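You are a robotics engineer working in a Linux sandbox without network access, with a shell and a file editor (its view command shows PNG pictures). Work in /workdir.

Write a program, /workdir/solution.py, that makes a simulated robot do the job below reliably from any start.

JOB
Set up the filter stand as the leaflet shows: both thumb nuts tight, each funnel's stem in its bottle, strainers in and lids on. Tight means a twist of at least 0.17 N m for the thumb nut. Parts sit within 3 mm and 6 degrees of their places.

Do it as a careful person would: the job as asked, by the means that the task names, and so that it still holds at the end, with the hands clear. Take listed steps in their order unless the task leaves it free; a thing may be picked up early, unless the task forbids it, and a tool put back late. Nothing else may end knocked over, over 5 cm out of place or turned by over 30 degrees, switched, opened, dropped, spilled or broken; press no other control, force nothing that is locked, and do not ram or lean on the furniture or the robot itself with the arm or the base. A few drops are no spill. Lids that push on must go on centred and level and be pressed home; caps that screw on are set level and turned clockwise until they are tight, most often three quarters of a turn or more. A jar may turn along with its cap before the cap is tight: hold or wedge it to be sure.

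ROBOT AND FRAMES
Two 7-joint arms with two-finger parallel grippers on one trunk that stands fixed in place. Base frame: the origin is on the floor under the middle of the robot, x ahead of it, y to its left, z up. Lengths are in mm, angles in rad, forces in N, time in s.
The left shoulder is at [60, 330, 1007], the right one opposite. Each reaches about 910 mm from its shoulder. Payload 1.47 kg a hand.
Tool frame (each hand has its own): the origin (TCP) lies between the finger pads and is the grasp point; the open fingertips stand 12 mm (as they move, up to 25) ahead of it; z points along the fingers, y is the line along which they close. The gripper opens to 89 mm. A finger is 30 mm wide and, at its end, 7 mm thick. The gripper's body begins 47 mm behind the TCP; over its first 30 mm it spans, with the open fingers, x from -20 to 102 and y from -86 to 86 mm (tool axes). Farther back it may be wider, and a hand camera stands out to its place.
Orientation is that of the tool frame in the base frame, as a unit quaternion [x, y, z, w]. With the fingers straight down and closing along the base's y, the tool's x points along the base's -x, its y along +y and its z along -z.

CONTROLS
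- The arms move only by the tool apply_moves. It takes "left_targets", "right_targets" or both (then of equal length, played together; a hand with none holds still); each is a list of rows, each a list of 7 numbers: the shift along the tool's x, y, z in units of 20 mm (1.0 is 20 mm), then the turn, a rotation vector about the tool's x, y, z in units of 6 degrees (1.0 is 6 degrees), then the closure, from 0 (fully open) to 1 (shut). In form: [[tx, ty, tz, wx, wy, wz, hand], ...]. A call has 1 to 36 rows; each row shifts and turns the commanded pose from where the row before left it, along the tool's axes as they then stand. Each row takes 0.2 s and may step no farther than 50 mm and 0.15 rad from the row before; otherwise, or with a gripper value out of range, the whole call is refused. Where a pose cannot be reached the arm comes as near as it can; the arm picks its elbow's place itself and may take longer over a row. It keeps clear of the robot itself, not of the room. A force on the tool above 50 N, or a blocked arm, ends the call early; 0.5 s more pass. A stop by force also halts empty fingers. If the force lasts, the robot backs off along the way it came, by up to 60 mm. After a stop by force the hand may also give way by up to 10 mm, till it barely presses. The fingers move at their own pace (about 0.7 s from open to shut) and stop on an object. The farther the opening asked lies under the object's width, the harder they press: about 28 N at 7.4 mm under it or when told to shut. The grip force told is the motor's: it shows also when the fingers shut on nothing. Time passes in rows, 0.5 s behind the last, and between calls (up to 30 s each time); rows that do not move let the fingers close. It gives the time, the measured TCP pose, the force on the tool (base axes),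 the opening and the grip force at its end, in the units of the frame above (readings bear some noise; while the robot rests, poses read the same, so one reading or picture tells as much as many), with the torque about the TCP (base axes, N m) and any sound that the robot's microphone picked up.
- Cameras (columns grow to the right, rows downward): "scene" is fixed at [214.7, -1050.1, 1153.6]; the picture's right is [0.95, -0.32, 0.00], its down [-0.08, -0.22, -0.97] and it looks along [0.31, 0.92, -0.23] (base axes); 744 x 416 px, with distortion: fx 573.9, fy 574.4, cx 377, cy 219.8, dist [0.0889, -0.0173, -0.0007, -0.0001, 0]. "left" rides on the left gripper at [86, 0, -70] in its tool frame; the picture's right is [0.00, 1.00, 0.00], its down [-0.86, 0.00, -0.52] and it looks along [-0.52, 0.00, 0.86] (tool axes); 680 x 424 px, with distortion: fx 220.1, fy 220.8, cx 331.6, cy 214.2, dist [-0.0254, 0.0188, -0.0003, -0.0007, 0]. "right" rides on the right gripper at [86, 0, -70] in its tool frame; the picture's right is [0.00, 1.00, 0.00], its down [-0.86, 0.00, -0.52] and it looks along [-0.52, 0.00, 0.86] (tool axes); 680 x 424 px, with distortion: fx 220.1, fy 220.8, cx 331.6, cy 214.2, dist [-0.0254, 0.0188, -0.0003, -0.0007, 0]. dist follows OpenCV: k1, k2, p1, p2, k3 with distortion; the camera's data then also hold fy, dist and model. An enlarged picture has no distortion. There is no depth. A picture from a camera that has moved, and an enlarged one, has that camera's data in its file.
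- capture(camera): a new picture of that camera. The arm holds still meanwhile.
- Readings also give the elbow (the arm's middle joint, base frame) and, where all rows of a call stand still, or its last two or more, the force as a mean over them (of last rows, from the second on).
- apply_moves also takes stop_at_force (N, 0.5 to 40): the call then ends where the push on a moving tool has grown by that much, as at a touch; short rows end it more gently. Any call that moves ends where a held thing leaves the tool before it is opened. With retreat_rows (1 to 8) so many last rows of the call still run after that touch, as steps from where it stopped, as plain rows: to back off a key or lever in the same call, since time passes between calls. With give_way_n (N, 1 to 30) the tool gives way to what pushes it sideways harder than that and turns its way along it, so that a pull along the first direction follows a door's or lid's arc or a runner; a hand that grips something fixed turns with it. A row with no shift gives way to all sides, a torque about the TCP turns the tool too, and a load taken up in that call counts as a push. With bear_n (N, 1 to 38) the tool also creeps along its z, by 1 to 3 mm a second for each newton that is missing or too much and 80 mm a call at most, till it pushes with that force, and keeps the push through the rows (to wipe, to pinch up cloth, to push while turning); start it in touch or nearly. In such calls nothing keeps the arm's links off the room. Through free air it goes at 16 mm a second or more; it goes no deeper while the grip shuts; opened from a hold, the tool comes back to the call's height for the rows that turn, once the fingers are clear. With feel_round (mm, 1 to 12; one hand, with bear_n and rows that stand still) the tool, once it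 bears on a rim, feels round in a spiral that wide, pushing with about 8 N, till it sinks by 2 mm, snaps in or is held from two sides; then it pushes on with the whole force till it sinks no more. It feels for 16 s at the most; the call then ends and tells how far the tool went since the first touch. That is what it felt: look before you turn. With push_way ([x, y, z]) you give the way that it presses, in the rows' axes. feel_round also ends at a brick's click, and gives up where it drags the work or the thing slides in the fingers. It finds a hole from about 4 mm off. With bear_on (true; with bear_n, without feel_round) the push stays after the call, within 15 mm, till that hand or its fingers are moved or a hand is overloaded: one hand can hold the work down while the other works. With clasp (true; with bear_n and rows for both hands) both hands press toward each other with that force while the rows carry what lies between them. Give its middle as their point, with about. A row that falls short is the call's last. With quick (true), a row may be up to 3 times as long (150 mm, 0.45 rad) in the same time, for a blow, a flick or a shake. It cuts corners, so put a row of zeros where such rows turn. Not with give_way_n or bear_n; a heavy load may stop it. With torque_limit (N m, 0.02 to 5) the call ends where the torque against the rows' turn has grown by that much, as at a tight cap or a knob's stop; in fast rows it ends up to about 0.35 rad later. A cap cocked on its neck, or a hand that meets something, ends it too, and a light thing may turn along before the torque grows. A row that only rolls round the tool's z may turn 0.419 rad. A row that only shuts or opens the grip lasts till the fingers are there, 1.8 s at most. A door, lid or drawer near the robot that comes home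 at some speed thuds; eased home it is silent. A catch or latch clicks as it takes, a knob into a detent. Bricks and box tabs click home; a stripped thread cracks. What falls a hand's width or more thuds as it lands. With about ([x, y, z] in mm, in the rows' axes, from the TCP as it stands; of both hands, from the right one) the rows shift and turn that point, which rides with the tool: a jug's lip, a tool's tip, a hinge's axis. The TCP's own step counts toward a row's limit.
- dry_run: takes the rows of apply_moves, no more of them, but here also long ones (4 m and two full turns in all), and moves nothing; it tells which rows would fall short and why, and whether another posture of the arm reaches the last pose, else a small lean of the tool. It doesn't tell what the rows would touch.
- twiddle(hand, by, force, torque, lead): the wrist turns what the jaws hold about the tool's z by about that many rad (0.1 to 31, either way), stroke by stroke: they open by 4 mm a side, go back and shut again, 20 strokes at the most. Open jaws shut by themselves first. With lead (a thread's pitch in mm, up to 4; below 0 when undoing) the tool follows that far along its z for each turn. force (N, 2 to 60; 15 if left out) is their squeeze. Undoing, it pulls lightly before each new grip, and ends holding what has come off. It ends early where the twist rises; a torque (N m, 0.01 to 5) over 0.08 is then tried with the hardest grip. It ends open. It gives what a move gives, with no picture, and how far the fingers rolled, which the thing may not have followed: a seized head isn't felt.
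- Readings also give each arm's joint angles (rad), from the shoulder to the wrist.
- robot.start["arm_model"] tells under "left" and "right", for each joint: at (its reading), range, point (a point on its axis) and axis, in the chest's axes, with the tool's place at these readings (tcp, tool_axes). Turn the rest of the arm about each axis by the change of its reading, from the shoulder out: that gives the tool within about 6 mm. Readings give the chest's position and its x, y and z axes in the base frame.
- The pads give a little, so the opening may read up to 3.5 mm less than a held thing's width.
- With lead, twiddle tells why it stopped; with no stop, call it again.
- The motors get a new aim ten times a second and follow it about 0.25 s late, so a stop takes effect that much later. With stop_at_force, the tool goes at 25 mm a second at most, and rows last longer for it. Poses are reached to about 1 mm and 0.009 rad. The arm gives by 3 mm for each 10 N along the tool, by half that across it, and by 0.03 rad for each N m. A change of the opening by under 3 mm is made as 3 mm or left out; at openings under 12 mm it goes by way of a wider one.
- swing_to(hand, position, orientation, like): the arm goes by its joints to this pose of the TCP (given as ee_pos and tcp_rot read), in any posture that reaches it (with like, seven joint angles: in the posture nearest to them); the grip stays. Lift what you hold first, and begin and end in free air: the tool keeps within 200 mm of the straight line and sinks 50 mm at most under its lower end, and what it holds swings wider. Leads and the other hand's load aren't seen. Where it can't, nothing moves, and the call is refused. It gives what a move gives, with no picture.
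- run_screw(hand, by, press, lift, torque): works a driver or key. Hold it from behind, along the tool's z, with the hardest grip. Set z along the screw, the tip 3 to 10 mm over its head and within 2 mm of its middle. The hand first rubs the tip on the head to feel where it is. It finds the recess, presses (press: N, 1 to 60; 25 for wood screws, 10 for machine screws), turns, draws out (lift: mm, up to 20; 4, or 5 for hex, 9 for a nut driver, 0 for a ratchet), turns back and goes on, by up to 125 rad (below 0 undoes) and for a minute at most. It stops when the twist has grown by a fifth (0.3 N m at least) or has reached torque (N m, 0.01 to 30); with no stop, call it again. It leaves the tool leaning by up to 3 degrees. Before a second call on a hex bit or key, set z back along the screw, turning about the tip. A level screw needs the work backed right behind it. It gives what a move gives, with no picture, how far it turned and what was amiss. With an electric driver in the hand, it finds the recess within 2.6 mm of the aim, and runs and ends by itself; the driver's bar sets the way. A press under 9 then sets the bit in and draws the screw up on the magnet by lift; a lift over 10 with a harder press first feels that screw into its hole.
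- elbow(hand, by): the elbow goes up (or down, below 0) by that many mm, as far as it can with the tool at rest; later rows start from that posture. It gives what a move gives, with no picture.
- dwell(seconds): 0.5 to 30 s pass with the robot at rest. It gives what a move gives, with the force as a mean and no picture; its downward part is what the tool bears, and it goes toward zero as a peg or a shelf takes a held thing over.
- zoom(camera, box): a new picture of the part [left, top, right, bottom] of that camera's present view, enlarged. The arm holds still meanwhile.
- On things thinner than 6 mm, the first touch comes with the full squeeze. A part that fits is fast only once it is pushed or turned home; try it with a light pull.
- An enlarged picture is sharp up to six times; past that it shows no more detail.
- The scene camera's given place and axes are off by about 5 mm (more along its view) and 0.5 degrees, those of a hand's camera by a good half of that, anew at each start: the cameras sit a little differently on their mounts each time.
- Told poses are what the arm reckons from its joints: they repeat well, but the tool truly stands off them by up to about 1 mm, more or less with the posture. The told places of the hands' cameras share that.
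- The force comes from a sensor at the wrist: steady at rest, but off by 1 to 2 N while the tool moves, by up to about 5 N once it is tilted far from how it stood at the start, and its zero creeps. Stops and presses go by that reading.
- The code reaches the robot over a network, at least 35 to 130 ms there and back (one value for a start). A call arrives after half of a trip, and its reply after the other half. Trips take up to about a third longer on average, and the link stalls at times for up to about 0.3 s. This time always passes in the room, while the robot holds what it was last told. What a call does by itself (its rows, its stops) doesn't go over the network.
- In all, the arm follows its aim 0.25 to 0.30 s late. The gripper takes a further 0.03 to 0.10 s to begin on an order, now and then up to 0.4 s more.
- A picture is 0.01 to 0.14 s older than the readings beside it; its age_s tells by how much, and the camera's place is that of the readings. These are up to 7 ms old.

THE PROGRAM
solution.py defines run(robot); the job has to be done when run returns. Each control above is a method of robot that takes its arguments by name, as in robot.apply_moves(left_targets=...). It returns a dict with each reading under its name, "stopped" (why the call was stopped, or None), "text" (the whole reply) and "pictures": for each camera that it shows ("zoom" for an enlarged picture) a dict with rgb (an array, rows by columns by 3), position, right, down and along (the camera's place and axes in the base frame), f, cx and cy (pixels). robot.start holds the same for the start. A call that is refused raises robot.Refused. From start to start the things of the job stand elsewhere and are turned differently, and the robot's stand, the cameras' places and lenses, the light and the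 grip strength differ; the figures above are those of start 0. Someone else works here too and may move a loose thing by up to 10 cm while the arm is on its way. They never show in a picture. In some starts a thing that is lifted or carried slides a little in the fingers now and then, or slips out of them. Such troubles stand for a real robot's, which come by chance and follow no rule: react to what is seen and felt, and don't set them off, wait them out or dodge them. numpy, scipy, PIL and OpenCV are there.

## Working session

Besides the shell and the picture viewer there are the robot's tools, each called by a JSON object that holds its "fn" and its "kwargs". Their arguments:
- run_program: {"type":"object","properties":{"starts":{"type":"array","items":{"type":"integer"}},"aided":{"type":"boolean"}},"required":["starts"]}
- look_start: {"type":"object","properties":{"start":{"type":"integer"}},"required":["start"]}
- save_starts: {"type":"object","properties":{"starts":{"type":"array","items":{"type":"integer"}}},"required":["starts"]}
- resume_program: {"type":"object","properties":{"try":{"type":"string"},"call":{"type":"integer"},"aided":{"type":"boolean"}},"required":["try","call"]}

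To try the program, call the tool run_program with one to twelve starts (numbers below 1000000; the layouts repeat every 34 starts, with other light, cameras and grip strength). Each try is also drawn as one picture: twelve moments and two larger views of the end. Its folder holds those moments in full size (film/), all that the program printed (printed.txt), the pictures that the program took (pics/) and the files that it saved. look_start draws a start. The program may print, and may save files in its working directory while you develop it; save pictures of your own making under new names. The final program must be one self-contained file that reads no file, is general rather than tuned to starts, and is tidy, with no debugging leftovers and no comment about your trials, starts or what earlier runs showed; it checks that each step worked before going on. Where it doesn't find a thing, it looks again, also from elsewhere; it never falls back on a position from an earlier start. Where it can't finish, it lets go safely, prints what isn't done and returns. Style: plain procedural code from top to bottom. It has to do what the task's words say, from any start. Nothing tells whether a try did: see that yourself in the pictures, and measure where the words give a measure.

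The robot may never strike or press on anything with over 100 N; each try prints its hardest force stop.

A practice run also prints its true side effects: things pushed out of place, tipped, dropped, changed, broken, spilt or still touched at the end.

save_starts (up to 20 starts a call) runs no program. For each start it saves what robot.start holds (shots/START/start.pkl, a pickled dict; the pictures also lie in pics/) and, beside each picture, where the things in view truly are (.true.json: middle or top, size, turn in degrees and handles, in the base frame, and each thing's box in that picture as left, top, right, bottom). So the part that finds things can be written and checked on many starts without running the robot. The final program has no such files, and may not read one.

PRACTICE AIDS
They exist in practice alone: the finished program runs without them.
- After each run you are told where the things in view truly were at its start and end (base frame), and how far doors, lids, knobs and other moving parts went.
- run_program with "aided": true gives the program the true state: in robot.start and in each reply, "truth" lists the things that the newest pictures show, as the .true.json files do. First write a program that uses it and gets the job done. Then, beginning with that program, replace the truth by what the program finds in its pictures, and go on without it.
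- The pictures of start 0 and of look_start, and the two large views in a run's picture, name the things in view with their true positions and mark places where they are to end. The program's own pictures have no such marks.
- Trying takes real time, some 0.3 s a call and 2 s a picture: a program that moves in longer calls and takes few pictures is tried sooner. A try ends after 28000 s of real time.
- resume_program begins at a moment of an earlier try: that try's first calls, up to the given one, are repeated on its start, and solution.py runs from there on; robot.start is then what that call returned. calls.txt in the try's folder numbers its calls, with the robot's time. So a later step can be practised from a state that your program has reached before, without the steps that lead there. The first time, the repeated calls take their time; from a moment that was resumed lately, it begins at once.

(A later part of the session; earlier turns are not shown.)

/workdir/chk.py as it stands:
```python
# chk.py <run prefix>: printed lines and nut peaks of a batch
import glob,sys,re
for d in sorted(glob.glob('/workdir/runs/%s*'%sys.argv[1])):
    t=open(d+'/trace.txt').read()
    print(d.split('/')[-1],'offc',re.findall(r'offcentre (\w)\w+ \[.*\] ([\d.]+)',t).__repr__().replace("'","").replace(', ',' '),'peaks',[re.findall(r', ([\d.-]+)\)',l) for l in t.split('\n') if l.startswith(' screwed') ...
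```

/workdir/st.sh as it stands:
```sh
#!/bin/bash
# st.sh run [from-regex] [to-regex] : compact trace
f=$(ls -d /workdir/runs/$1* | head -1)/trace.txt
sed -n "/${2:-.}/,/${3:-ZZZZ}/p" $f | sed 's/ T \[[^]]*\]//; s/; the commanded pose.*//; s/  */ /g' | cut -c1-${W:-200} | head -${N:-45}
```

{"fn": "run_program", "kwargs": {"starts": [246,217,218,219,220,221]}}

```text
start 246: the program ran to its end; ended at 535 s after 376 calls; force stops 0; side effects: none; picture: runs/065_start246/film.png
truly, at the start (base frame, mm): filter stand base middle [657.0, -46.0, 752.0], turned -85.0 degrees; funnel bridge middle [519.0, -34.0, 756.0], turned -71.0 degrees; square post middle [720.0, -236.0, 831.0], turned -123.0 degrees; catch bottle middle [533.0, -191.0, 786.0], turned 74.0 degrees; plastic funnel middle [703.0, 221.0, 791.0], turned -97.0 degrees; cone strainer middle [516.0, 264.0, 765.0], turned -105.0 degrees; strainer lid middle [491.0, 182.0, 754.0], turned 167.0 degrees; square post middle [687.0, -286.0, 831.0], turned -123.0 degrees; catch bottle middle [846.0, -363.0, 786.0], turned 129.0 degrees; plastic funnel middle [694.0, 141.0, 791.0], turned -97.0 degrees; cone strainer middle [761.0, 26.0, 765.0], turned 81.0 degrees; strainer lid middle [589.0, 368.0, 754.0], turned 124.0 degrees; thumb nut middle [681.0, -210.0, 772.0], turned -123.0 degrees; thumb nut middle [648.0, -260.0, 772.0], turned -123.0 degrees; funnel rack middle [659.0, 186.0, 779.0], turned -97.0 degrees; bridge rest middle [512.0, -53.0, 745.0], turned -85.0 degrees
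truly, at the end (base frame, mm): filter stand base middle [657.0, -46.0, 752.0], turned -85.0 degrees; funnel bridge middle [658.0, -46.0, 899.0], turned -85.0 degrees; square post middle [665.0, -134.0, 831.0], turned -175.0 degrees; catch bottle middle [662.0, -82.0, 804.0], turned 19.0 degrees; plastic funnel middle [655.0, -11.0, 878.0], turned -166.0 degrees; cone strainer middle [654.0, -11.0, 904.0], turned -139.0 degrees; strainer lid middle [661.0, -82.0, 938.0], turned 136.0 degrees; square post middle [650.0, 42.0, 831.0], turned -85.0 degrees; catch bottle middle [655.0, -10.0, 804.0], turned 53.0 degrees; plastic funnel middle [661.0, -83.0, 878.0], turned -135.0 degrees; cone strainer middle [661.0, -83.0, 904.0], turned 126.0 degrees; strainer lid middle [655.0, -11.0, 938.0], turned 105.0 degrees; thumb nut middle [665.0, -133.0, 919.0], turned -117.0 degrees; thumb nut middle [650.0, 42.0, 919.0], turned -42.0 degrees; tube connector middle [470.0, -513.0, 746.0], turned 180.0 degrees; tube connector middle [507.0, -491.0, 746.0], turned 180.0 degrees
@372 The filter stand is set up.

start 217: the program ran to its end; ended at 594 s after 400 calls; force stops 0; side effects: none; picture: runs/065_start217/film.png
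truly, at the start (base frame, mm): filter stand base middle [698.0, -39.0, 752.0], turned -102.0 degrees; funnel bridge middle [470.0, 4.0, 756.0], turned 98.0 degrees; square post middle [701.0, -208.0, 831.0], turned -91.0 degrees; catch bottle middle [460.0, -162.0, 786.0], turned -52.0 degrees; plastic funnel middle [747.0, 394.0, 781.0], turned -45.0 degrees; cone strainer middle [778.0, 217.0, 765.0], turned 90.0 degrees; strainer lid middle [464.0, 346.0, 754.0], turned -148.0 degrees; square post middle [699.0, -268.0, 831.0], turned -91.0 degrees; catch bottle middle [519.0, -334.0, 786.0], turned 180.0 degrees; plastic funnel middle [576.0, -46.0, 781.0], turned -126.0 degrees; cone strainer middle [618.0, 192.0, 803.0], turned -91.0 degrees; strainer lid middle [479.0, 185.0, 754.0], turned 72.0 degrees; thumb nut middle [654.0, -207.0, 772.0], turned -91.0 degrees; thumb nut middle [652.0, -267.0, 772.0], turned -91.0 degrees; bridge rest middle [500.0, 0.0, 745.0], turned -90.0 degrees; tube connector middle [507.0, -441.0, 746.0], turned 180.0 degrees
truly, at the end (base frame, mm): filter stand base middle [698.0, -39.0, 752.0], turned -102.0 degrees; funnel bridge middle [699.0, -39.0, 899.0], turned -102.0 degrees; square post middle [716.0, 47.0, 831.0], turned -102.0 degrees; catch bottle middle [705.0, -4.0, 804.0], turned 0.0 degrees; plastic funnel middle [691.0, -75.0, 878.0], turned -11.0 degrees; cone strainer middle [692.0, -75.0, 904.0], turned 34.0 degrees; strainer lid middle [691.0, -74.0, 938.0], turned 146.0 degrees; square post middle [680.0, -125.0, 831.0], turned -12.0 degrees; catch bottle middle [691.0, -74.0, 804.0], turned -102.0 degrees; plastic funnel middle [706.0, -4.0, 878.0], turned -83.0 degrees; cone strainer middle [706.0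, -4.0, 904.0], turned -102.0 degrees; strainer lid middle [706.0, -4.0, 938.0], turned 54.0 degrees; thumb nut middle [716.0, 47.0, 919.0], turned -75.0 degrees; thumb nut middle [680.0, -125.0, 919.0], turned -27.0 degrees; tube connector middle [470.0, -463.0, 746.0], turned 180.0 degrees; tube connector middle [507.0, -441.0, 746.0], turned 180.0 degrees
@247 With a funnel: the funnel is not where it was seen.
@256 found funnel [808. 489. 757.] lean 70
@396 The filter stand is set up.

start 218: the program ran to its end; ended at 517 s after 378 calls; force stops 0; side effects: none; picture: runs/065_start218/film.png
truly, at the start (base frame, mm): filter stand base middle [569.0, 95.0, 752.0], turned 93.0 degrees; funnel bridge middle [445.0, 95.0, 756.0], turned -75.0 degrees; square post middle [706.0, -116.0, 831.0], turned -89.0 degrees; catch bottle middle [674.0, -39.0, 786.0], turned 18.0 degrees; plastic funnel middle [650.0, 340.0, 791.0], turned -90.0 degrees; cone strainer middle [610.0, 456.0, 765.0], turned -163.0 degrees; strainer lid middle [419.0, 412.0, 754.0], turned 39.0 degrees; square post middle [707.0, -176.0, 831.0], turned -89.0 degrees; catch bottle middle [518.0, -130.0, 786.0], turned 112.0 degrees; plastic funnel middle [374.0, 318.0, 781.0], turned -63.0 degrees; cone strainer middle [570.0, 260.0, 803.0], turned -90.0 degrees; strainer lid middle [481.0, 285.0, 754.0], turned 121.0 degrees; thumb nut middle [659.0, -116.0, 772.0], turned -89.0 degrees; thumb nut middle [660.0, -176.0, 772.0], turned -89.0 degrees; funnel rack middle [610.0, 300.0, 779.0], turned -90.0 degrees; bridge rest middle [445.0, 95.0, 745.0], turned -75.0 degrees
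truly, at the end (base frame, mm): filter stand base middle [569.0, 95.0, 752.0], turned 93.0 degrees; funnel bridge middle [569.0, 95.0, 899.0], turned -87.0 degrees; square post middle [573.0, 7.0, 831.0], turned -87.0 degrees; catch bottle middle [571.0, 59.0, 804.0], turned -24.0 degrees; plastic funnel middle [571.0, 58.0, 878.0], turned -178.0 degrees; cone strainer middle [567.0, 130.0, 904.0], turned 99.0 degrees; strainer lid middle [567.0, 131.0, 938.0], turned -22.0 degrees; square post middle [565.0, 183.0, 831.0], turned -87.0 degrees; catch bottle middle [568.0, 130.0, 804.0], turned 109.0 degrees; plastic funnel middle [567.0, 131.0, 878.0], turned -164.0 degrees; cone strainer middle [570.0, 59.0, 904.0], turned -177.0 degrees; strainer lid middle [571.0, 59.0, 938.0], turned 101.0 degrees; thumb nut middle [573.0, 7.0, 919.0], turned -42.0 degrees; thumb nut middle [565.0, 183.0, 919.0], turned 1.0 degrees; tube connector middle [420.0, -413.0, 746.0], turned 180.0 degrees; tube connector middle [457.0, -391.0, 746.0], turned 180.0 degrees
@374 The filter stand is set up.

start 219: the program ran to its end; ended at 602 s after 408 calls; force stops 0; side effects: none; picture: runs/065_start219/film.png
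truly, at the start (base frame, mm): filter stand base middle [614.0, -93.0, 752.0], turned 85.0 degrees; funnel bridge middle [486.0, -27.0, 756.0], turned -102.0 degrees; square post middle [756.0, -282.0, 831.0], turned -102.0 degrees; catch bottle middle [483.0, -295.0, 786.0], turned 18.0 degrees; plastic funnel middle [698.0, 341.0, 781.0], turned 100.0 degrees; cone strainer middle [616.0, 339.0, 765.0], turned -90.0 degrees; strainer lid middle [527.0, 219.0, 754.0], turned -98.0 degrees; square post middle [744.0, -341.0, 831.0], turned -102.0 degrees; catch bottle middle [493.0, -182.0, 786.0], turned 8.0 degrees; plastic funnel middle [724.0, -17.0, 781.0], turned 25.0 degrees; cone strainer middle [620.0, 160.0, 803.0], turned -90.0 degrees; strainer lid middle [435.0, 131.0, 754.0], turned -94.0 degrees; thumb nut middle [710.0, -272.0, 772.0], turned -102.0 degrees; thumb nut middle [698.0, -331.0, 772.0], turned -102.0 degrees; bridge rest middle [486.0, -27.0, 745.0], turned -102.0 degrees; funnel rack middle [660.0, 200.0, 779.0], turned -90.0 degrees
truly, at the end (base frame, mm): filter stand base middle [614.0, -93.0, 752.0], turned 85.0 degrees; funnel bridge middle [614.0, -92.0, 899.0], turned -95.0 degrees; square post middle [622.0, -5.0, 831.0], turned -95.0 degrees; catch bottle middle [611.0, -128.0, 804.0], turned 44.0 degrees; plastic funnel middle [611.0, -127.0, 878.0], turned -36.0 degrees; cone strainer middle [611.0, -128.0, 904.0], turned -61.0 degrees; strainer lid middle [612.0, -127.0, 938.0], turned -79.0 degrees; square post middle [606.0, -181.0, 831.0], turned -95.0 degrees; catch bottle middle [618.0, -57.0, 804.0], turned -37.0 degrees; plastic funnel middle [618.0, -56.0, 878.0], turned -13.0 degrees; cone strainer middle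 [618.0, -57.0, 904.0], turned -125.0 degrees; strainer lid middle [619.0, -56.0, 938.0], turned -149.0 degrees; thumb nut middle [622.0, -5.0, 919.0], turned -44.0 degrees; thumb nut middle [606.0, -181.0, 919.0], turned -30.0 degrees; tube connector middle [470.0, -513.0, 746.0], turned 180.0 degrees; tube connector middle [507.0, -491.0, 746.0], turned 180.0 degrees
@71 found funnel [699. 158. 791.] lean 0
@318 With a strainer: the strainer is out of the fingers.
@326 found strainer [618. 337. 766.] lean 0
@405 The filter stand is set up.

start 220: the program ran to its end; ended at 494 s after 346 calls; force stops 0; side effects: none; picture: runs/065_start220/film.png
truly, at the start (base frame, mm): filter stand base middle [686.0, -59.0, 752.0], turned 80.0 degrees; funnel bridge middle [425.0, -13.0, 756.0], turned -91.0 degrees; square post middle [727.0, -220.0, 831.0], turned -87.0 degrees; catch bottle middle [556.0, -172.0, 786.0], turned -107.0 degrees; plastic funnel middle [777.0, 319.0, 781.0], turned -9.0 degrees; cone strainer middle [481.0, 237.0, 765.0], turned -125.0 degrees; strainer lid middle [539.0, 341.0, 754.0], turned -1.0 degrees; square post middle [730.0, -280.0, 831.0], turned -87.0 degrees; catch bottle middle [584.0, -307.0, 786.0], turned -43.0 degrees; plastic funnel middle [650.0, 160.0, 791.0], turned -90.0 degrees; cone strainer middle [732.0, 168.0, 765.0], turned -175.0 degrees; strainer lid middle [385.0, 245.0, 754.0], turned 21.0 degrees; thumb nut middle [680.0, -222.0, 772.0], turned -87.0 degrees; thumb nut middle [683.0, -282.0, 772.0], turned -87.0 degrees; bridge rest middle [415.0, -74.0, 745.0], turned -84.0 degrees; funnel rack middle [610.0, 200.0, 779.0], turned -90.0 degrees
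truly, at the end (base frame, mm): filter stand base middle [686.0, -59.0, 752.0], turned 80.0 degrees; funnel bridge middle [686.0, -59.0, 899.0], turned -100.0 degrees; square post middle [701.0, 28.0, 831.0], turned -10.0 degrees; catch bottle middle [692.0, -23.0, 804.0], turned -92.0 degrees; plastic funnel middle [679.0, -95.0, 878.0], turned -53.0 degrees; cone strainer middle [680.0, -94.0, 904.0], turned -109.0 degrees; strainer lid middle [693.0, -24.0, 938.0], turned 34.0 degrees; square post middle [671.0, -146.0, 831.0], turned -10.0 degrees; catch bottle middle [681.0, -94.0, 804.0], turned 35.0 degrees; plastic funnel middle [692.0, -24.0, 878.0], turned -64.0 degrees; cone strainer middle [692.0, -24.0, 904.0], turned 147.0 degrees; strainer lid middle [680.0, -94.0, 938.0], turned -19.0 degrees; thumb nut middle [701.0, 28.0, 919.0], turned -46.0 degrees; thumb nut middle [671.0, -146.0, 919.0], turned -28.0 degrees; tube connector middle [457.0, -491.0, 746.0], turned 180.0 degrees; tube connector middle [420.0, -513.0, 746.0], turned 180.0 degrees
@343 The filter stand is set up.

start 221: the program ran to its end; ended at 508 s after 358 calls; force stops 0; side effects: none; picture: runs/065_start221/film.png
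truly, at the start (base frame, mm): filter stand base middle [669.0, 3.0, 752.0], turned 106.0 degrees; funnel bridge middle [427.0, 30.0, 756.0], turned -95.0 degrees; square post middle [686.0, -178.0, 831.0], turned -101.0 degrees; catch bottle middle [520.0, -77.0, 786.0], turned -145.0 degrees; plastic funnel middle [693.0, 409.0, 781.0], turned 66.0 degrees; cone strainer middle [560.0, 258.0, 803.0], turned -92.0 degrees; strainer lid middle [391.0, 226.0, 754.0], turned -87.0 degrees; square post middle [675.0, -237.0, 831.0], turned -101.0 degrees; catch bottle middle [521.0, -339.0, 786.0], turned 180.0 degrees; plastic funnel middle [529.0, 416.0, 781.0], turned -61.0 degrees; cone strainer middle [536.0, 55.0, 765.0], turned -63.0 degrees; strainer lid middle [467.0, 234.0, 754.0], turned 172.0 degrees; thumb nut middle [640.0, -169.0, 772.0], turned -101.0 degrees; thumb nut middle [628.0, -228.0, 772.0], turned -101.0 degrees; funnel rack middle [598.0, 217.0, 779.0], turned -92.0 degrees; bridge rest middle [450.0, 50.0, 745.0], turned -90.0 degrees
truly, at the end (base frame, mm): filter stand base middle [669.0, 3.0, 752.0], turned 106.0 degrees; funnel bridge middle [669.0, 4.0, 899.0], turned -75.0 degrees; square post middle [693.0, -82.0, 831.0], turned -165.0 degrees; catch bottle middle [680.0, -32.0, 804.0], turned -120.0 degrees; plastic funnel middle [679.0, -31.0, 878.0], turned 21.0 degrees; cone strainer middle [660.0, 39.0, 904.0], turned -111.0 degrees; strainer lid middle [661.0, 39.0, 938.0], turned -57.0 degrees; square post middle [645.0, 88.0, 831.0], turned -74.0 degrees; catch bottle middle [660.0, 38.0, 804.0], turned -94.0 degrees; plastic funnel middle [660.0, 39.0, 878.0], turned -115.0 degrees; cone strainer middle [678.0,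 -31.0, 904.0], turned -69.0 degrees; strainer lid middle [679.0, -31.0, 938.0], turned -158.0 degrees; thumb nut middle [693.0, -82.0, 919.0], turned -54.0 degrees; thumb nut middle [645.0, 88.0, 919.0], turned -8.0 degrees; tube connector middle [420.0, -413.0, 746.0], turned 180.0 degrees; tube connector middle [457.0, -391.0, 746.0], turned 180.0 degrees
@354 The filter stand is set up.
```

```bash
cd /workdir; python3 chk.py 065; python3 chk.py 064
```

```text
065_start217 offc [(f 0.4) (f 1.5) (s 0.3) (s 0.1) (l 0.2) (l 0.4)] peaks []
065_start218 offc [(f 0.3) (f 0.4) (s 1.1) (s 1.5) (l 0.3) (l 0.7)] peaks []
065_start219 offc [(f 0.4) (f 1.2) (s 0.4) (s 0.8) (l 0.7) (l 1.0)] peaks []
065_start220 offc [(f 0.7) (f 0.6) (s 0.9) (s 0.4) (l 0.8) (l 0.4)] peaks []
065_start221 offc [(f 0.5) (f 0.3) (s 0.8) (s 0.8) (l 0.2) (l 0.8)] peaks []
065_start246 offc [(f 0.5) (f 1.6) (f 0.9) (s 0.5) (s 1.0) (l 0.2) (l 0.5)] peaks []
064_start212 offc [(f 0.3) (f 0.1) (s 0.3) (s 1.1) (l 1.7) (l 0.9) (l 0.6)] peaks []
064_start213 offc [(f 0.9) (f 1.1) (s 0.2) (s 0.2) (l 1.1) (l 1.1)] peaks []
064_start214 offc [(f 1.9) (f 2.3) (f 1.1) (f 3.2) (f 0.7) (s 2.3) (s 1.4) (s 1.6) (s 0.6) (l 1.4) (l 0.8)] peaks []
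064_start215 offc [(f 0.8) (f 0.7) (s 1.3) (s 0.8) (l 1.3) (l 0.7)] peaks []
064_start216 offc [(f 0.6) (f 1.0) (s 0.2) (s 0.6) (l 0.5) (l 0.5)] peaks []
064_start229 offc [(f 1.7) (f 0.2) (f 0.8) (s 0.8) (s 0.6) (l 2.2) (l 0.2) (l 0.3)] peaks []
```

```bash
cd /workdir; cat dev.py; N=90 ./st.sh 064_start214 'mount funnel' 'mount lid'
```

```text
# ======== development wrapper
import pickle as _pk, time as _tm, os as _os, sys as _sys, copy as _cp, traceback as _tb
LOG=[]; VERBOSE=[True]; EXTRA={'survey':[]}; SHORT=[]
np.set_printoptions(suppress=True,linewidth=250,precision=2)
_out=open('trace.txt','w'); _print=print
def trace(*a): _print(*a,file=_out,flush=True)
def print(*a): trace('!!',*a); _print('@%d'%getattr(state,'n',0),*a)
def pstr(p): return '%s r%s'%(p[:3,3].round(2),(turn_of(p)/DEG).round(2))
_call=call
def call(control,**k):
    try: r=_call(control,**k)
    except Trouble as t: print('REFUSED',t,np.round(k.get('like',0),2),joints_of(k.get('hand',state.busy))); raise
    state.n=getattr(state,'n',0)+1
    ex=[l for l in r['text'].split('\n') if not l.startswith(('left_','right_','time','chest','left joints','right joints','stops so','hardest'))]
    if control not in('zoom','capture'):
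        h=k.get('hand') or ('left' if 'left_targets' in k else 'right' if 'right_targets' in k else state.busy or 'right')
        fn=[f.name for f in _tb.extract_stack()[:-1] if f.name not in('drive','glide','slide','<listcomp>')][-1]
        trace('   #%d %.0fs %s %s'%(state.n,r['time'],fn,h[0]),len(k.get(h+'_targets',[])),r[h+'_ee_pos'],'F',r[h+'_force'],'T',r[h+'_torque'],'w',r[h+'_gripper_width'],r[h+'_gripper_force'],'Ey',int(r[h+'_elbow'][1]),'J',np.round(r[h+'_joint angles'],1),ex or '')
    return r
_make_view=make_view
def make_view(*a,**k):
    v=_make_view(*a,**k); v.n=getattr(state,'n',0); return v
def small(v):
    if not hasattr(v,'copy'):
        v.copy=SimpleNamespace(**{**vars(v),'tint':None,'rgb':cv2.imencode('.jpg',v.rgb,[1,95,cv2.IMWRITE_JPEG_SAMPLING_FACTOR,cv2.IMWRITE_JPEG_SAMPLING_FACTOR_444])[1].ravel()})
    v.copy.pose=v.pose; return v.copy
_T0=_tm.time()
_fit=fit
def fit(kind,pose,views,freedom,others=(),pivot=None,spacing=2.0):
    r=_fit(kind,pose,views,freedom,others,pivot,spacing)
    if not views or QUIET[0]: return r
    LOG.append(dict(kind=kind,start=pose,views=[small(v) for v in views],freedom=np.array(freedom),others=[SimpleNamespace(kind=o.kind,pose=o.pose.copy()) for o in others],k=dict(pivot=pivot,spacing=spacing),result=r))
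    fn=[f.name for f in _tb.extract_stack()[:-1] if f.name not in('refit','best_fit','<listcomp>')][-1]
    trace('  fit%d @%d'%(len(LOG)-1,views[-1].n),fn,kind,pstr(r[0]),'d',(r[0]-pose)[:3,3].round(1),'s %.2f w %.2f'%r[1:])
    return r
_look_down=look_down
def look_down(*a,**k):
    v=_look_down(*a,**k); EXTRA['survey']+=[small(x) for x in v]; return v
_choose=plan_move
def plan_move(part,goal):
    t=_tm.time(); r=_choose(part,goal); trace(' grip',r[0][0],'w %d tilt %.0f along %d'%(r[0][1].width,r[0][2]/DEG,r[0][3]),'head %.0f %.0f'%(heading_of(r[1])/DEG,heading_of(r[2])/DEG),'from',pstr(part.pose),'rest',None if r[3] is None else pstr(r[3]),'%.1fs'%(_tm.time()-t)); return r
_search=search_for
def search_for(part,*a):
    trace('== search @%d'%state.n,part.kind,pstr(part.pose)); checkpoint(('search',part.kind)); r=_search(part,*a); r and print('found',part.kind,middle_of(part.kind,part.pose).round(),'lean %.0f'%(lean_of(part.pose)/DEG)); return r
_match=best_match
def best_match(kind,spot,guesses,views,known):
    QUIET[0]=True; t=_tm.time(); r=_match(kind,spot,guesses,views,known); QUIET[0]=False
    LOG.append(dict(kind=kind,start=r[1],views=[small(v) for v in views],spot=spot,guesses=guesses,others=[SimpleNamespace(kind=o.kind,pose=o.pose.copy()) for o in known],result=(r[1] if r[1] is not None else np.eye(4),r[0],0)))
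    trace('  match%d @%d'%(len(LOG)-1,state.n),kind,spot.round(),'s %.2f'%r[0],r[1] is not None and (middle_of(kind,r[1]).round(),round(lean_of(r[1])/DEG)),'%.0fs'%(_tm.time()-t)); return r
QUIET=[False]
_lih=look_in_hand
def look_in_hand(hand,part):
    a=part.in_hand; _lih(hand,part); D=part.in_hand@inverse(a); trace(' inhand',(carry(D,(0,0,12))-(0,0,12)).round(2),(turn_of(D)/DEG).round(2))
_insert=insert
def insert(hand,part,side,place):
    _insert(hand,part,side,place); trace(' depth',(part.pose-seat_of(part.kind,side))[:3,3].round(2))
_look_back=look_back
def look_back(hand,part,side):
    _look_back(hand,part,side)
    if part.kind in STACKED: trace(' offcentre',part.kind,-off_centre(part,side).round(2),'%.1f'%norm(off_centre(part,side)))
def checkpoint(tag):
    d={k:v for k,v in vars(state).items() if k not in('robot','reading','lens')}
    d['lens']={h:SimpleNamespace(**{**vars(v),'rgb':v.rgb.shape}) for h,v in state.lens.items()}
    if 'old_edges' in d: CK['maps']=(d.pop('old_edges').astype(np.float16),d.pop('bare'))
    cp={id(o):SimpleNamespace(**{**vars(o),'failed':[],'grip':tuple(getattr(o,'grip',()) or ())}) for o in state.things}
    d['things']=list(cp.values()); d['held']={h:o and cp[id(o)] for h,o in state.held.items()}
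    CK[state.n]=_pk.dumps((tag,d))
CK={}
def restore(robot,run,n):
    import glob
    ck=_pk.load(open(glob.glob('/workdir/runs/%s*/ck.pkl'%run)[0],'rb')); tag,d=_pk.loads(ck[n])
    if 'maps' in ck: state.old_edges,state.bare=ck['maps'][0].astype(np.float32),ck['maps'][1]
    state.bridge_rest=np.zeros(CELLS[::-1],np.uint8); state.front,state.wall,state.leaflet=find_borders(state.bare); vars(state).update(d); state.robot=robot; state.reading=robot.start
    for v in state.lens.values(): v.rgb=np.zeros(v.rgb,np.uint8)
    for o in state.things: vars(o).update({**vars(thing(o.kind,o.pose)),**vars(o)}); o.placed|=o.kind=='base'; o.grip=Grip(*o.grip) if len(getattr(o,'grip',()))==4 else GRIPS.get(o.kind,[None])[0]
    return tag
_mount=mount
def mount(kind,side):
    trace('=====',kind,side,'@%d'%state.n,'real %.0f cpu %.0f rss %d'%(_tm.time()-_T0,_tm.process_time(),__import__('resource').getrusage(0).ru_maxrss/1000)); checkpoint(('mount',kind,side)); _mount(kind,side)
_screw=screw_down
def screw_down(hand,nut,*a):
    trace('== screw @%d'%state.n); checkpoint(('screw',hand,*a)); FS.clear(); n=state.n; _screw(hand,nut,*a)
    trace(' screwed: calls',state.n-n,'tilt %.0f'%(np.arccos(-tool_of(hand)[2,2])/DEG),'firm (at call, peak, force)',FS)
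FS=[]; _fs=firm_stroke
def firm_stroke(hand,*a):
    n=state.n; r=_fs(hand,*a); FS.append((n,round(float(r),2))); return r
def dump():
    _pk.dump((LOG,EXTRA),open('log.pkl','wb')); _pk.dump(CK,open('ck.pkl','wb'))
NAMES={'filter stand base':'base','funnel bridge':'bridge','square post':'post','catch bottle':'bottle','plastic funnel':'funnel','cone strainer':'strainer','strainer lid':'lid','thumb nut':'nut','funnel rack':'rack'}
def true_things(tr):
    return [thing(NAMES[t['name']],upright(t['centre'][0],t['centre'][1],t['foot_top_z'][0],t['yaw']*DEG)) for t in tr if t['name'] in NAMES]
_run=run
def run(robot):
    try: _run(robot)
    finally: dump()
```

```bash
cd /workdir; grep -v '^   #' runs/064_start214/trace.txt | sed -n '/===== funnel/,$p' | cut -c1-170 | head -120
```

```text
===== funnel -1 @213 real 236 cpu 30 rss 315
 grip left w 54 tilt 0 along 0 head -70 -5 from [556.19  61.71 740.  ] r[0. 0. 0.] rest None 3.4s
  fit110 @222 seen_loose funnel [555.09  64.56 740.  ] r[0. 0. 0.] d [-1.1  2.9  0. ] s 0.35 w 0.27
  fit111 @222 seen_loose funnel [555.37  62.81 742.  ] r[-0.01 -0.05  0.  ] d [-0.8  1.1  2. ] s 0.62 w 0.49
  fit112 @225 seen_loose funnel [555.42  62.84 742.  ] r[-0.01 -0.05  0.  ] d [0. 0. 0.] s 0.60 w 0.48
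  fit113 @225 seen_loose funnel [555.44  62.76 742.04] r[-0.05 -0.05  0.  ] d [ 0.1 -0.1  0. ] s 0.60 w 0.48
  fit114 @233 look_in_hand funnel [650.23 193.38 930.77] r[ 0.63 -0.2  65.12] d [-1.2 -0.7 -0.2] s 0.62 w 0.48
  fit115 @233 look_in_hand funnel [650.22 193.39 930.76] r[ 0.64 -0.21 65.12] d [-1.2 -0.7 -0.2] s 0.62 w 0.48
  fit116 @233 look_in_hand funnel [650.21 193.4  930.76] r[ 0.65 -0.21 65.11] d [-1.2 -0.7  9.8] s 0.62 w 0.48
  fit117 @233 look_in_hand funnel [650.22 193.33 930.76] r[ 0.6  -0.19 65.13] d [-1.2 -0.8 19.8] s 0.58 w 0.44
 inhand [-1.02  2.02  0.25] [ 0.85 -0.04  0.  ]
  fit118 @234 look_at_seat bridge [615.91 197.69 892.5 ] r[  0.     0.   175.53] d [-0.8 -1.   0. ] s 0.37 w 0.29
  fit119 @234 look_at_seat bridge [615.9  197.68 892.5 ] r[  0.     0.   175.54] d [-0.8 -1.   0. ] s 0.37 w 0.29
 depth [0.48 0.05 0.48]
  fit120 @245 look_at_bridge bridge [615.19 197.99 892.5 ] r[  0.     0.   175.56] d [-0.7  0.3  0. ] s 0.22 w 0.19
  fit121 @245 look_at_bridge bridge [615.19 197.99 892.5 ] r[  0.     0.   175.56] d [-0.7  0.3  0. ] s 0.22 w 0.19
  fit122 @246 look_back funnel [649.61 195.21 836.5 ] r[ 0.    0.   65.12] d [-2.2  0.3  0. ] s 0.35 w 0.27
  fit123 @246 look_back funnel [651.73 195.28 838.93] r[-0.14  0.18 65.12] d [-0.1  0.4  2.4] s 0.62 w 0.47
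 offcentre funnel [-1.72  0.86  0.  ] 1.9
 grip left w 54 tilt 8 along 0 head -5 -5 from [649.97 195.45 836.5 ] r[-0.14  0.18 65.12] rest None 2.7s
  fit124 @248 seen_loose funnel [650.79 194.6  836.5 ] r[-0.14  0.18 65.12] d [ 0.8 -0.8  0. ] s 0.36 w 0.26
  fit125 @248 seen_loose funnel [652.19 194.99 838.91] r[-0.27  0.   65.12] d [ 2.2 -0.5  2.4] s 0.63 w 0.48
  fit126 @251 seen_loose funnel [652.22 195.3  838.91] r[-0.27  0.   65.12] d [0.  0.3 0. ] s 0.60 w 0.45
  fit127 @251 seen_loose funnel [652.11 195.45 839.02] r[-0.09  0.06 65.12] d [-0.1  0.5  0.1] s 0.61 w 0.46
  fit128 @255 look_in_hand funnel [642.44 193.76 930.53] r[-0.14 -0.14 65.71] d [ 0.  -1.8  0. ] s 0.58 w 0.45
  fit129 @255 look_in_hand funnel [642.44 193.77 930.53] r[-0.13 -0.14 65.74] d [ 0.  -1.7  0. ] s 0.58 w 0.45
  fit130 @255 look_in_hand funnel [642.43 193.76 930.52] r[-0.13 -0.14 65.74] d [ 0.  -1.8 10. ] s 0.58 w 0.45
  fit131 @255 look_in_hand funnel [642.42 193.75 930.52] r[-0.14 -0.13 65.74] d [ 0.  -1.8 20. ] s 0.58 w 0.45
 inhand [0.13 1.9  0.  ] [0.11 0.04 0.  ]
  fit132 @256 look_at_seat bridge [616.58 197.64 892.5 ] r[  0.     0.   175.47] d [ 0.7 -0.   0. ] s 0.44 w 0.35
  fit133 @256 look_at_seat bridge [616.58 197.65 892.5 ] r[  0.     0.   175.46] d [ 0.7 -0.   0. ] s 0.44 w 0.35
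 depth [ 0.65 -0.87  2.53]
  fit134 @265 look_at_bridge bridge [617.38 197.62 892.5 ] r[  0.     0.   175.53] d [ 0.8 -0.   0. ] s 0.34 w 0.28
  fit135 @265 look_at_bridge bridge [617.38 197.62 892.5 ] r[  0.     0.   175.53] d [ 0.8 -0.   0. ] s 0.34 w 0.28
  fit136 @266 look_back funnel [651.52 194.94 836.5 ] r[ 0.    0.   65.14] d [-1.7  0.1  0. ] s 0.35 w 0.25
  fit137 @266 look_back funnel [652.44 194.13 838.92] r[-0.24  0.09 65.14] d [-0.8 -0.7  2.4] s 0.64 w 0.49
 offcentre funnel [-2.24 -0.25  0.  ] 2.3
 grip left w 54 tilt 16 along 0 head -5 -5 from [651.11 194.23 836.5 ] r[-0.24  0.09 65.14] rest None 2.4s
  fit138 @268 seen_loose funnel [651.63 194.13 836.5 ] r[-0.24  0.09 65.14] d [ 0.5 -0.1  0. ] s 0.32 w 0.24
  fit139 @268 seen_loose funnel [652.61 194.23 838.71] r[-0.35 -0.01 65.14] d [ 1.5 -0.   2.2] s 0.63 w 0.49
  fit140 @271 seen_loose funnel [652.4  194.29 838.71] r[-0.35 -0.01 65.14] d [-0.2  0.1  0. ] s 0.58 w 0.45
  fit141 @271 seen_loose funnel [652.36 194.3  838.98] r[-0.25  0.1  65.14] d [-0.2  0.1  0.3] s 0.60 w 0.47
  fit142 @275 look_in_hand funnel [633.18 193.99 930.7 ] r[ 0.22  0.51 65.7 ] d [-0.1 -2.3  0.6] s 0.60 w 0.48
  fit143 @275 look_in_hand funnel [633.17 193.98 930.7 ] r[ 0.22  0.52 65.86] d [-0.1 -2.3  0.6] s 0.60 w 0.48
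  fit144 @275 look_in_hand funnel [633.18 193.97 930.7 ] r[ 0.2   0.52 65.86] d [-0.1 -2.3 10.6] s 0.60 w 0.48
  fit145 @275 look_in_hand funnel [633.18 193.95 930.7 ] r[ 0.18  0.52 65.86] d [-0.1 -2.3 20.6] s 0.60 w 0.48
 inhand [ 0.69  1.96 -0.41] [-0.24 -0.34  0.  ]
  fit146 @276 look_at_seat bridge [616.75 197.45 892.5 ] r[  0.    0.  175.4] d [-0.6 -0.2  0. ] s 0.51 w 0.38
  fit147 @276 look_at_seat bridge [616.75 197.45 892.5 ] r[  0.     0.   175.38] d [-0.6 -0.2  0. ] s 0.51 w 0.38
 depth [-0.11 -0.58  2.41]
  fit148 @286 look_at_bridge bridge [615.06 197.7  892.5 ] r[  0.     0.   175.45] d [-1.7  0.3  0. ] s 0.36 w 0.32
  fit149 @286 look_at_bridge bridge [615.06 197.7  892.5 ] r[  0.     0.   175.45] d [-1.7  0.3  0. ] s 0.36 w 0.32
  fit150 @287 look_back funnel [652.07 194.39 836.5 ] r[ 0.    0.   65.13] d [ 1.1 -0.5  0. ] s 0.37 w 0.28
  fit151 @287 look_back funnel [653.21 194.43 838.94] r[-0.31  0.07 65.14] d [ 2.3 -0.4  2.4] s 0.63 w 0.49
 offcentre funnel [1.12 0.08 0.  ] 1.1
===== funnel 1 @287 real 322 cpu 43 rss 315
 grip left w 54 tilt 16 along 0 head 0 -5 from [783.74 372.66 740.  ] r[0. 0. 0.] rest None 1.7s
  fit152 @291 seen_loose funnel [782.26 372.88 740.  ] r[0. 0. 0.] d [-1.5  0.2  0. ] s 0.32 w 0.24
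  fit153 @291 seen_loose funnel [783.2  372.5  742.14] r[-0.17 -0.1   0.  ] d [-0.5 -0.2  2.1] s 0.70 w 0.54
  fit154 @294 seen_loose funnel [782.75 371.88 742.14] r[-0.17 -0.1   0.  ] d [-0.5 -0.6  0. ] s 0.63 w 0.48
  fit155 @294 seen_loose funnel [783.08 371.96 742.49] r[-0.1  -0.22  0.  ] d [-0.1 -0.5  0.4] s 0.65 w 0.50
  fit156 @301 look_in_hand funnel [559.8  200.68 931.43] r[ 0.83  0.54 -4.71] d [ 0.2 -0.8  0.2] s 0.59 w 0.47
  fit157 @301 look_in_hand funnel [559.79 200.76 931.43] r[ 0.89  0.55 -4.88] d [ 0.2 -0.7  0.2] s 0.59 w 0.47
  fit158 @301 look_in_hand funnel [559.79 200.74 931.43] r[ 0.88  0.55 -4.86] d [ 0.2 -0.7 10.2] s 0.59 w 0.47
  fit159 @301 look_in_hand funnel [559.79 200.72 931.43] r[ 0.86  0.55 -4.84] d [ 0.2 -0.7 20.2] s 0.59 w 0.47
 inhand [0.78 1.98 0.05] [ 0.89 -0.34 -0.  ]
  fit160 @302 look_at_seat bridge [616.69 197.57 892.5 ] r[  0.     0.   175.45] d [ 1.6 -0.1  0. ] s 0.50 w 0.38
  fit161 @302 look_at_seat bridge [616.69 197.57 892.5 ] r[  0.     0.   175.46] d [ 1.6 -0.1  0. ] s 0.50 w 0.38
 depth [ 1.98 -0.36  2.78]
  fit162 @311 look_at_bridge bridge [619.18 197.66 892.5 ] r[  0.    0.  175.3] d [2.5 0.1 0. ] s 0.40 w 0.34
  fit163 @311 look_at_bridge bridge [619.18 197.66 892.5 ] r[  0.    0.  175.3] d [2.5 0.1 0. ] s 0.40 w 0.34
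  fit164 @312 look_back funnel [580.06 199.88 836.5 ] r[ 0.    0.   -4.69] d [-3.2 -0.7  0. ] s 0.37 w 0.28
  fit165 @312 look_back funnel [581.25 200.16 839.11] r[-0.17 -0.09 -4.69] d [-2.1 -0.5  2.6] s 0.65 w 0.50
 offcentre funnel [-3.22 -0.15  0.  ] 3.2
 grip left w 54 tilt 0 along 0 head -5 -5 from [580.2  200.21 836.5 ] r[-0.17 -0.09 -4.69] rest None 6.6s
  fit166 @314 seen_loose funnel [579.85 199.63 836.5 ] r[-0.17 -0.09 -4.69] d [-0.3 -0.6  0. ] s 0.34 w 0.25
  fit167 @314 seen_loose funnel [580.96 200.05 838.98] r[-0.18  0.01 -4.69] d [ 0.8 -0.2  2.5] s 0.62 w 0.47
  fit168 @317 seen_loose funnel [580.89 200.23 838.98] r[-0.18  0.01 -4.69] d [-0.1  0.2  0. ] s 0.62 w 0.47
  fit169 @317 seen_loose funnel [581.15 200.35 839.14] r[-0.07 -0.06 -4.69] d [0.2 0.3 0.2] s 0.62 w 0.47
  fit170 @321 look_in_hand funnel [583.61 197.35 930.8 ] r[-0.59 -0.32 -5.15] d [ 0.3 -2.3  0.1] s 0.62 w 0.48
  fit171 @321 look_in_hand funnel [583.61 197.34 930.8 ] r[-0.59 -0.32 -5.14] d [ 0.3 -2.3  0.1] s 0.62 w 0.48
  fit172 @321 look_in_hand funnel [583.62 197.34 930.81] r[-0.59 -0.32 -5.14] d [ 0.3 -2.3 10.1] s 0.62 w 0.48
  fit173 @321 look_in_hand funnel [583.61 197.34 930.8 ] r[-0.59 -0.32 -5.14] d [ 0.3 -2.3 20.1] s 0.62 w 0.48
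 inhand [ 0.32  1.88 -0.12] [-0.28  0.12  0.  ]
  fit174 @322 look_at_seat bridge [615.88 197.7  892.5 ] r[  0.     0.   175.92] d [-3.3  0.   0. ] s 0.44 w 0.36
  fit175 @322 look_at_seat bridge [615.86 197.76 892.5 ] r[  0.     0.   176.04] d [-3.3  0.1  0. ] s 0.46 w 0.37
 depth [1.4  0.19 2.48]
  fit176 @330 look_at_bridge bridge [615.09 197.95 892.5 ] r[  0.     0.   175.38] d [-0.8  0.3  0. ] s 0.43 w 0.34
  fit177 @330 look_at_bridge bridge [615.08 197.94 892.5 ] r[  0.     0.   175.36] d [-0.8  0.2  0. ] s 0.44 w 0.34
  fit178 @331 look_back funnel [579.13 201.16 836.5 ] r[ 0.    0.   -4.69] d [-0.1  0.3  0. ] s 0.32 w 0.24
  fit179 @331 look_back funnel [580.03 200.38 838.82] r[-0.17  0.04 -4.69] d [ 0.8 -0.5  2.3] s 0.63 w 0.48
 offcentre funnel [-0.74 -0.05  0.  ] 0.7
===== strainer -1 @331 real 379 cpu 51 rss 315
 grip left w 54 tilt 0 along 0 head 0 -20 from [566.68 322.77 778.  ] r[0. 0. 0.] rest None 3.6s
  fit180 @333 seen_loose strainer [565.58 322.55 778.  ] r[0. 0. 0.] d [-1.1 -0.2  0. ] s 0.42 w 0.33
  fit181 @333 seen_loose strainer [566.77 322.41 780.16] r[-0.05 -0.08 -0.  ] d [ 0.1 -0.4  2.2] s 0.66 w 0.53
  fit182 @336 seen_loose strainer [566.57 322.18 780.16] r[-0.05 -0.08 -0.  ] d [-0.2 -0.2  0. ] s 0.70 w 0.54
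  fit183 @336 seen_loose strainer [566.72 322.16 780.31] r[-0.08 -0.1  -0.  ] d [-0.1 -0.2  0.2] s 0.71 w 0.55
  fit184 @342 look_in_hand strainer [652.9  191.82 942.77] r[ -0.31  -0.14 -20.27] d [ 0.1 -2.2 -0.4] s 0.59 w 0.47
  fit185 @342 look_in_hand strainer [652.91 191.82 942.78] r[ -0.31  -0.14 -20.27] d [ 0.1 -2.2 -0.4] s 0.59 w 0.47
  fit186 @342 look_in_hand strainer [652.92 191.81 942.78] r[ -0.31  -0.14 -20.27] d [ 0.1 -2.2  9.6] s 0.59 w 0.47
  fit187 @342 look_in_hand strainer [652.89 191.81 942.76] r[ -0.33  -0.13 -20.27] d [ 0.1 -2.2 19.6] s 0.59 w 0.47
 inhand [0.82 1.88 0.4 ] [-0.13 -0.02 -0.  ]
  fit188 @343 look_at_bridge bridge [617.17 197.58 892.5 ] r[  0.     0.   175.77] d [ 2.1 -0.4  0. ] s 0.40 w 0.30
  fit189 @343 look_at_bridge bridge [617.17 197.57 892.5 ] r[  0.     0.   175.78] d [ 2.1 -0.4  0. ] s 0.40 w 0.31
  fit190 @344 look_at_seat funnel [652.07 195.28 836.5 ] r[ 0.    0.   65.46] d [-2.1  0.3  0. ] s 0.40 w 0.25
  fit191 @344 look_at_seat funnel [652.07 195.28 836.5 ] r[ 0.    0.   65.46] d [-2.1  0.3  0. ] s 0.40 w 0.25
 depth [ 1.25 -0.5   2.57]
  fit192 @353 look_at_bridge bridge [617.41 197.74 892.5 ] r[  0.     0.   175.55] d [0.2 0.2 0. ] s 0.45 w 0.37
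  fit193 @353 look_at_bridge bridge [617.41 197.75 892.5 ] r[  0.     0.   175.54] d [0.2 0.2 0. ] s 0.45 w 0.37
  fit194 @354 look_back strainer [651.69 195.47 878.3 ] r[  0.     0.   -19.93] d [-0.6  0.2  0. ] s 0.38 w 0.30
  fit195 @354 look_back strainer [652.97 195.06 881.  ] r[ -0.1   -0.06 -19.93] d [ 0.7 -0.3  2.7] s 0.63 w 0.50
 offcentre strainer [-2.13  0.85  0.  ] 2.3
 grip left w 54 tilt 8 along 0 head -20 -20 from [651.22 195.71 878.3 ] r[ -0.1   -0.06 -19.93] rest None 2.4s
  fit196 @356 seen_loose strainer [652.09 195.33 878.3 ] r[ -0.1   -0.06 -19.93] d [ 0.9 -0.4  0. ] s 0.38 w 0.29
  fit197 @356 seen_loose strainer [653.19 195.07 881.17] r[ -0.12  -0.13 -19.93] d [ 2.  -0.6  2.9] s 0.61 w 0.49
  fit198 @359 seen_loose strainer [652.97 195.12 881.17] r[ -0.12  -0.13 -19.93] d [-0.2  0.1  0. ] s 0.64 w 0.51
  fit199 @359 seen_loose strainer [653.07 195.07 881.3 ] r[ -0.15  -0.17 -19.93] d [-0.1 -0.   0.1] s 0.65 w 0.52
  fit200 @363 look_in_hand strainer [641.63 197.15 944.28] r[  0.     0.06 -19.44] d [-1.1 -1.3  0.1] s 0.62 w 0.50
  fit201 @363 look_in_hand strainer [641.62 197.16 944.27] r[  0.02   0.07 -19.41] d [-1.1 -1.3  0.1] s 0.62 w 0.50
```

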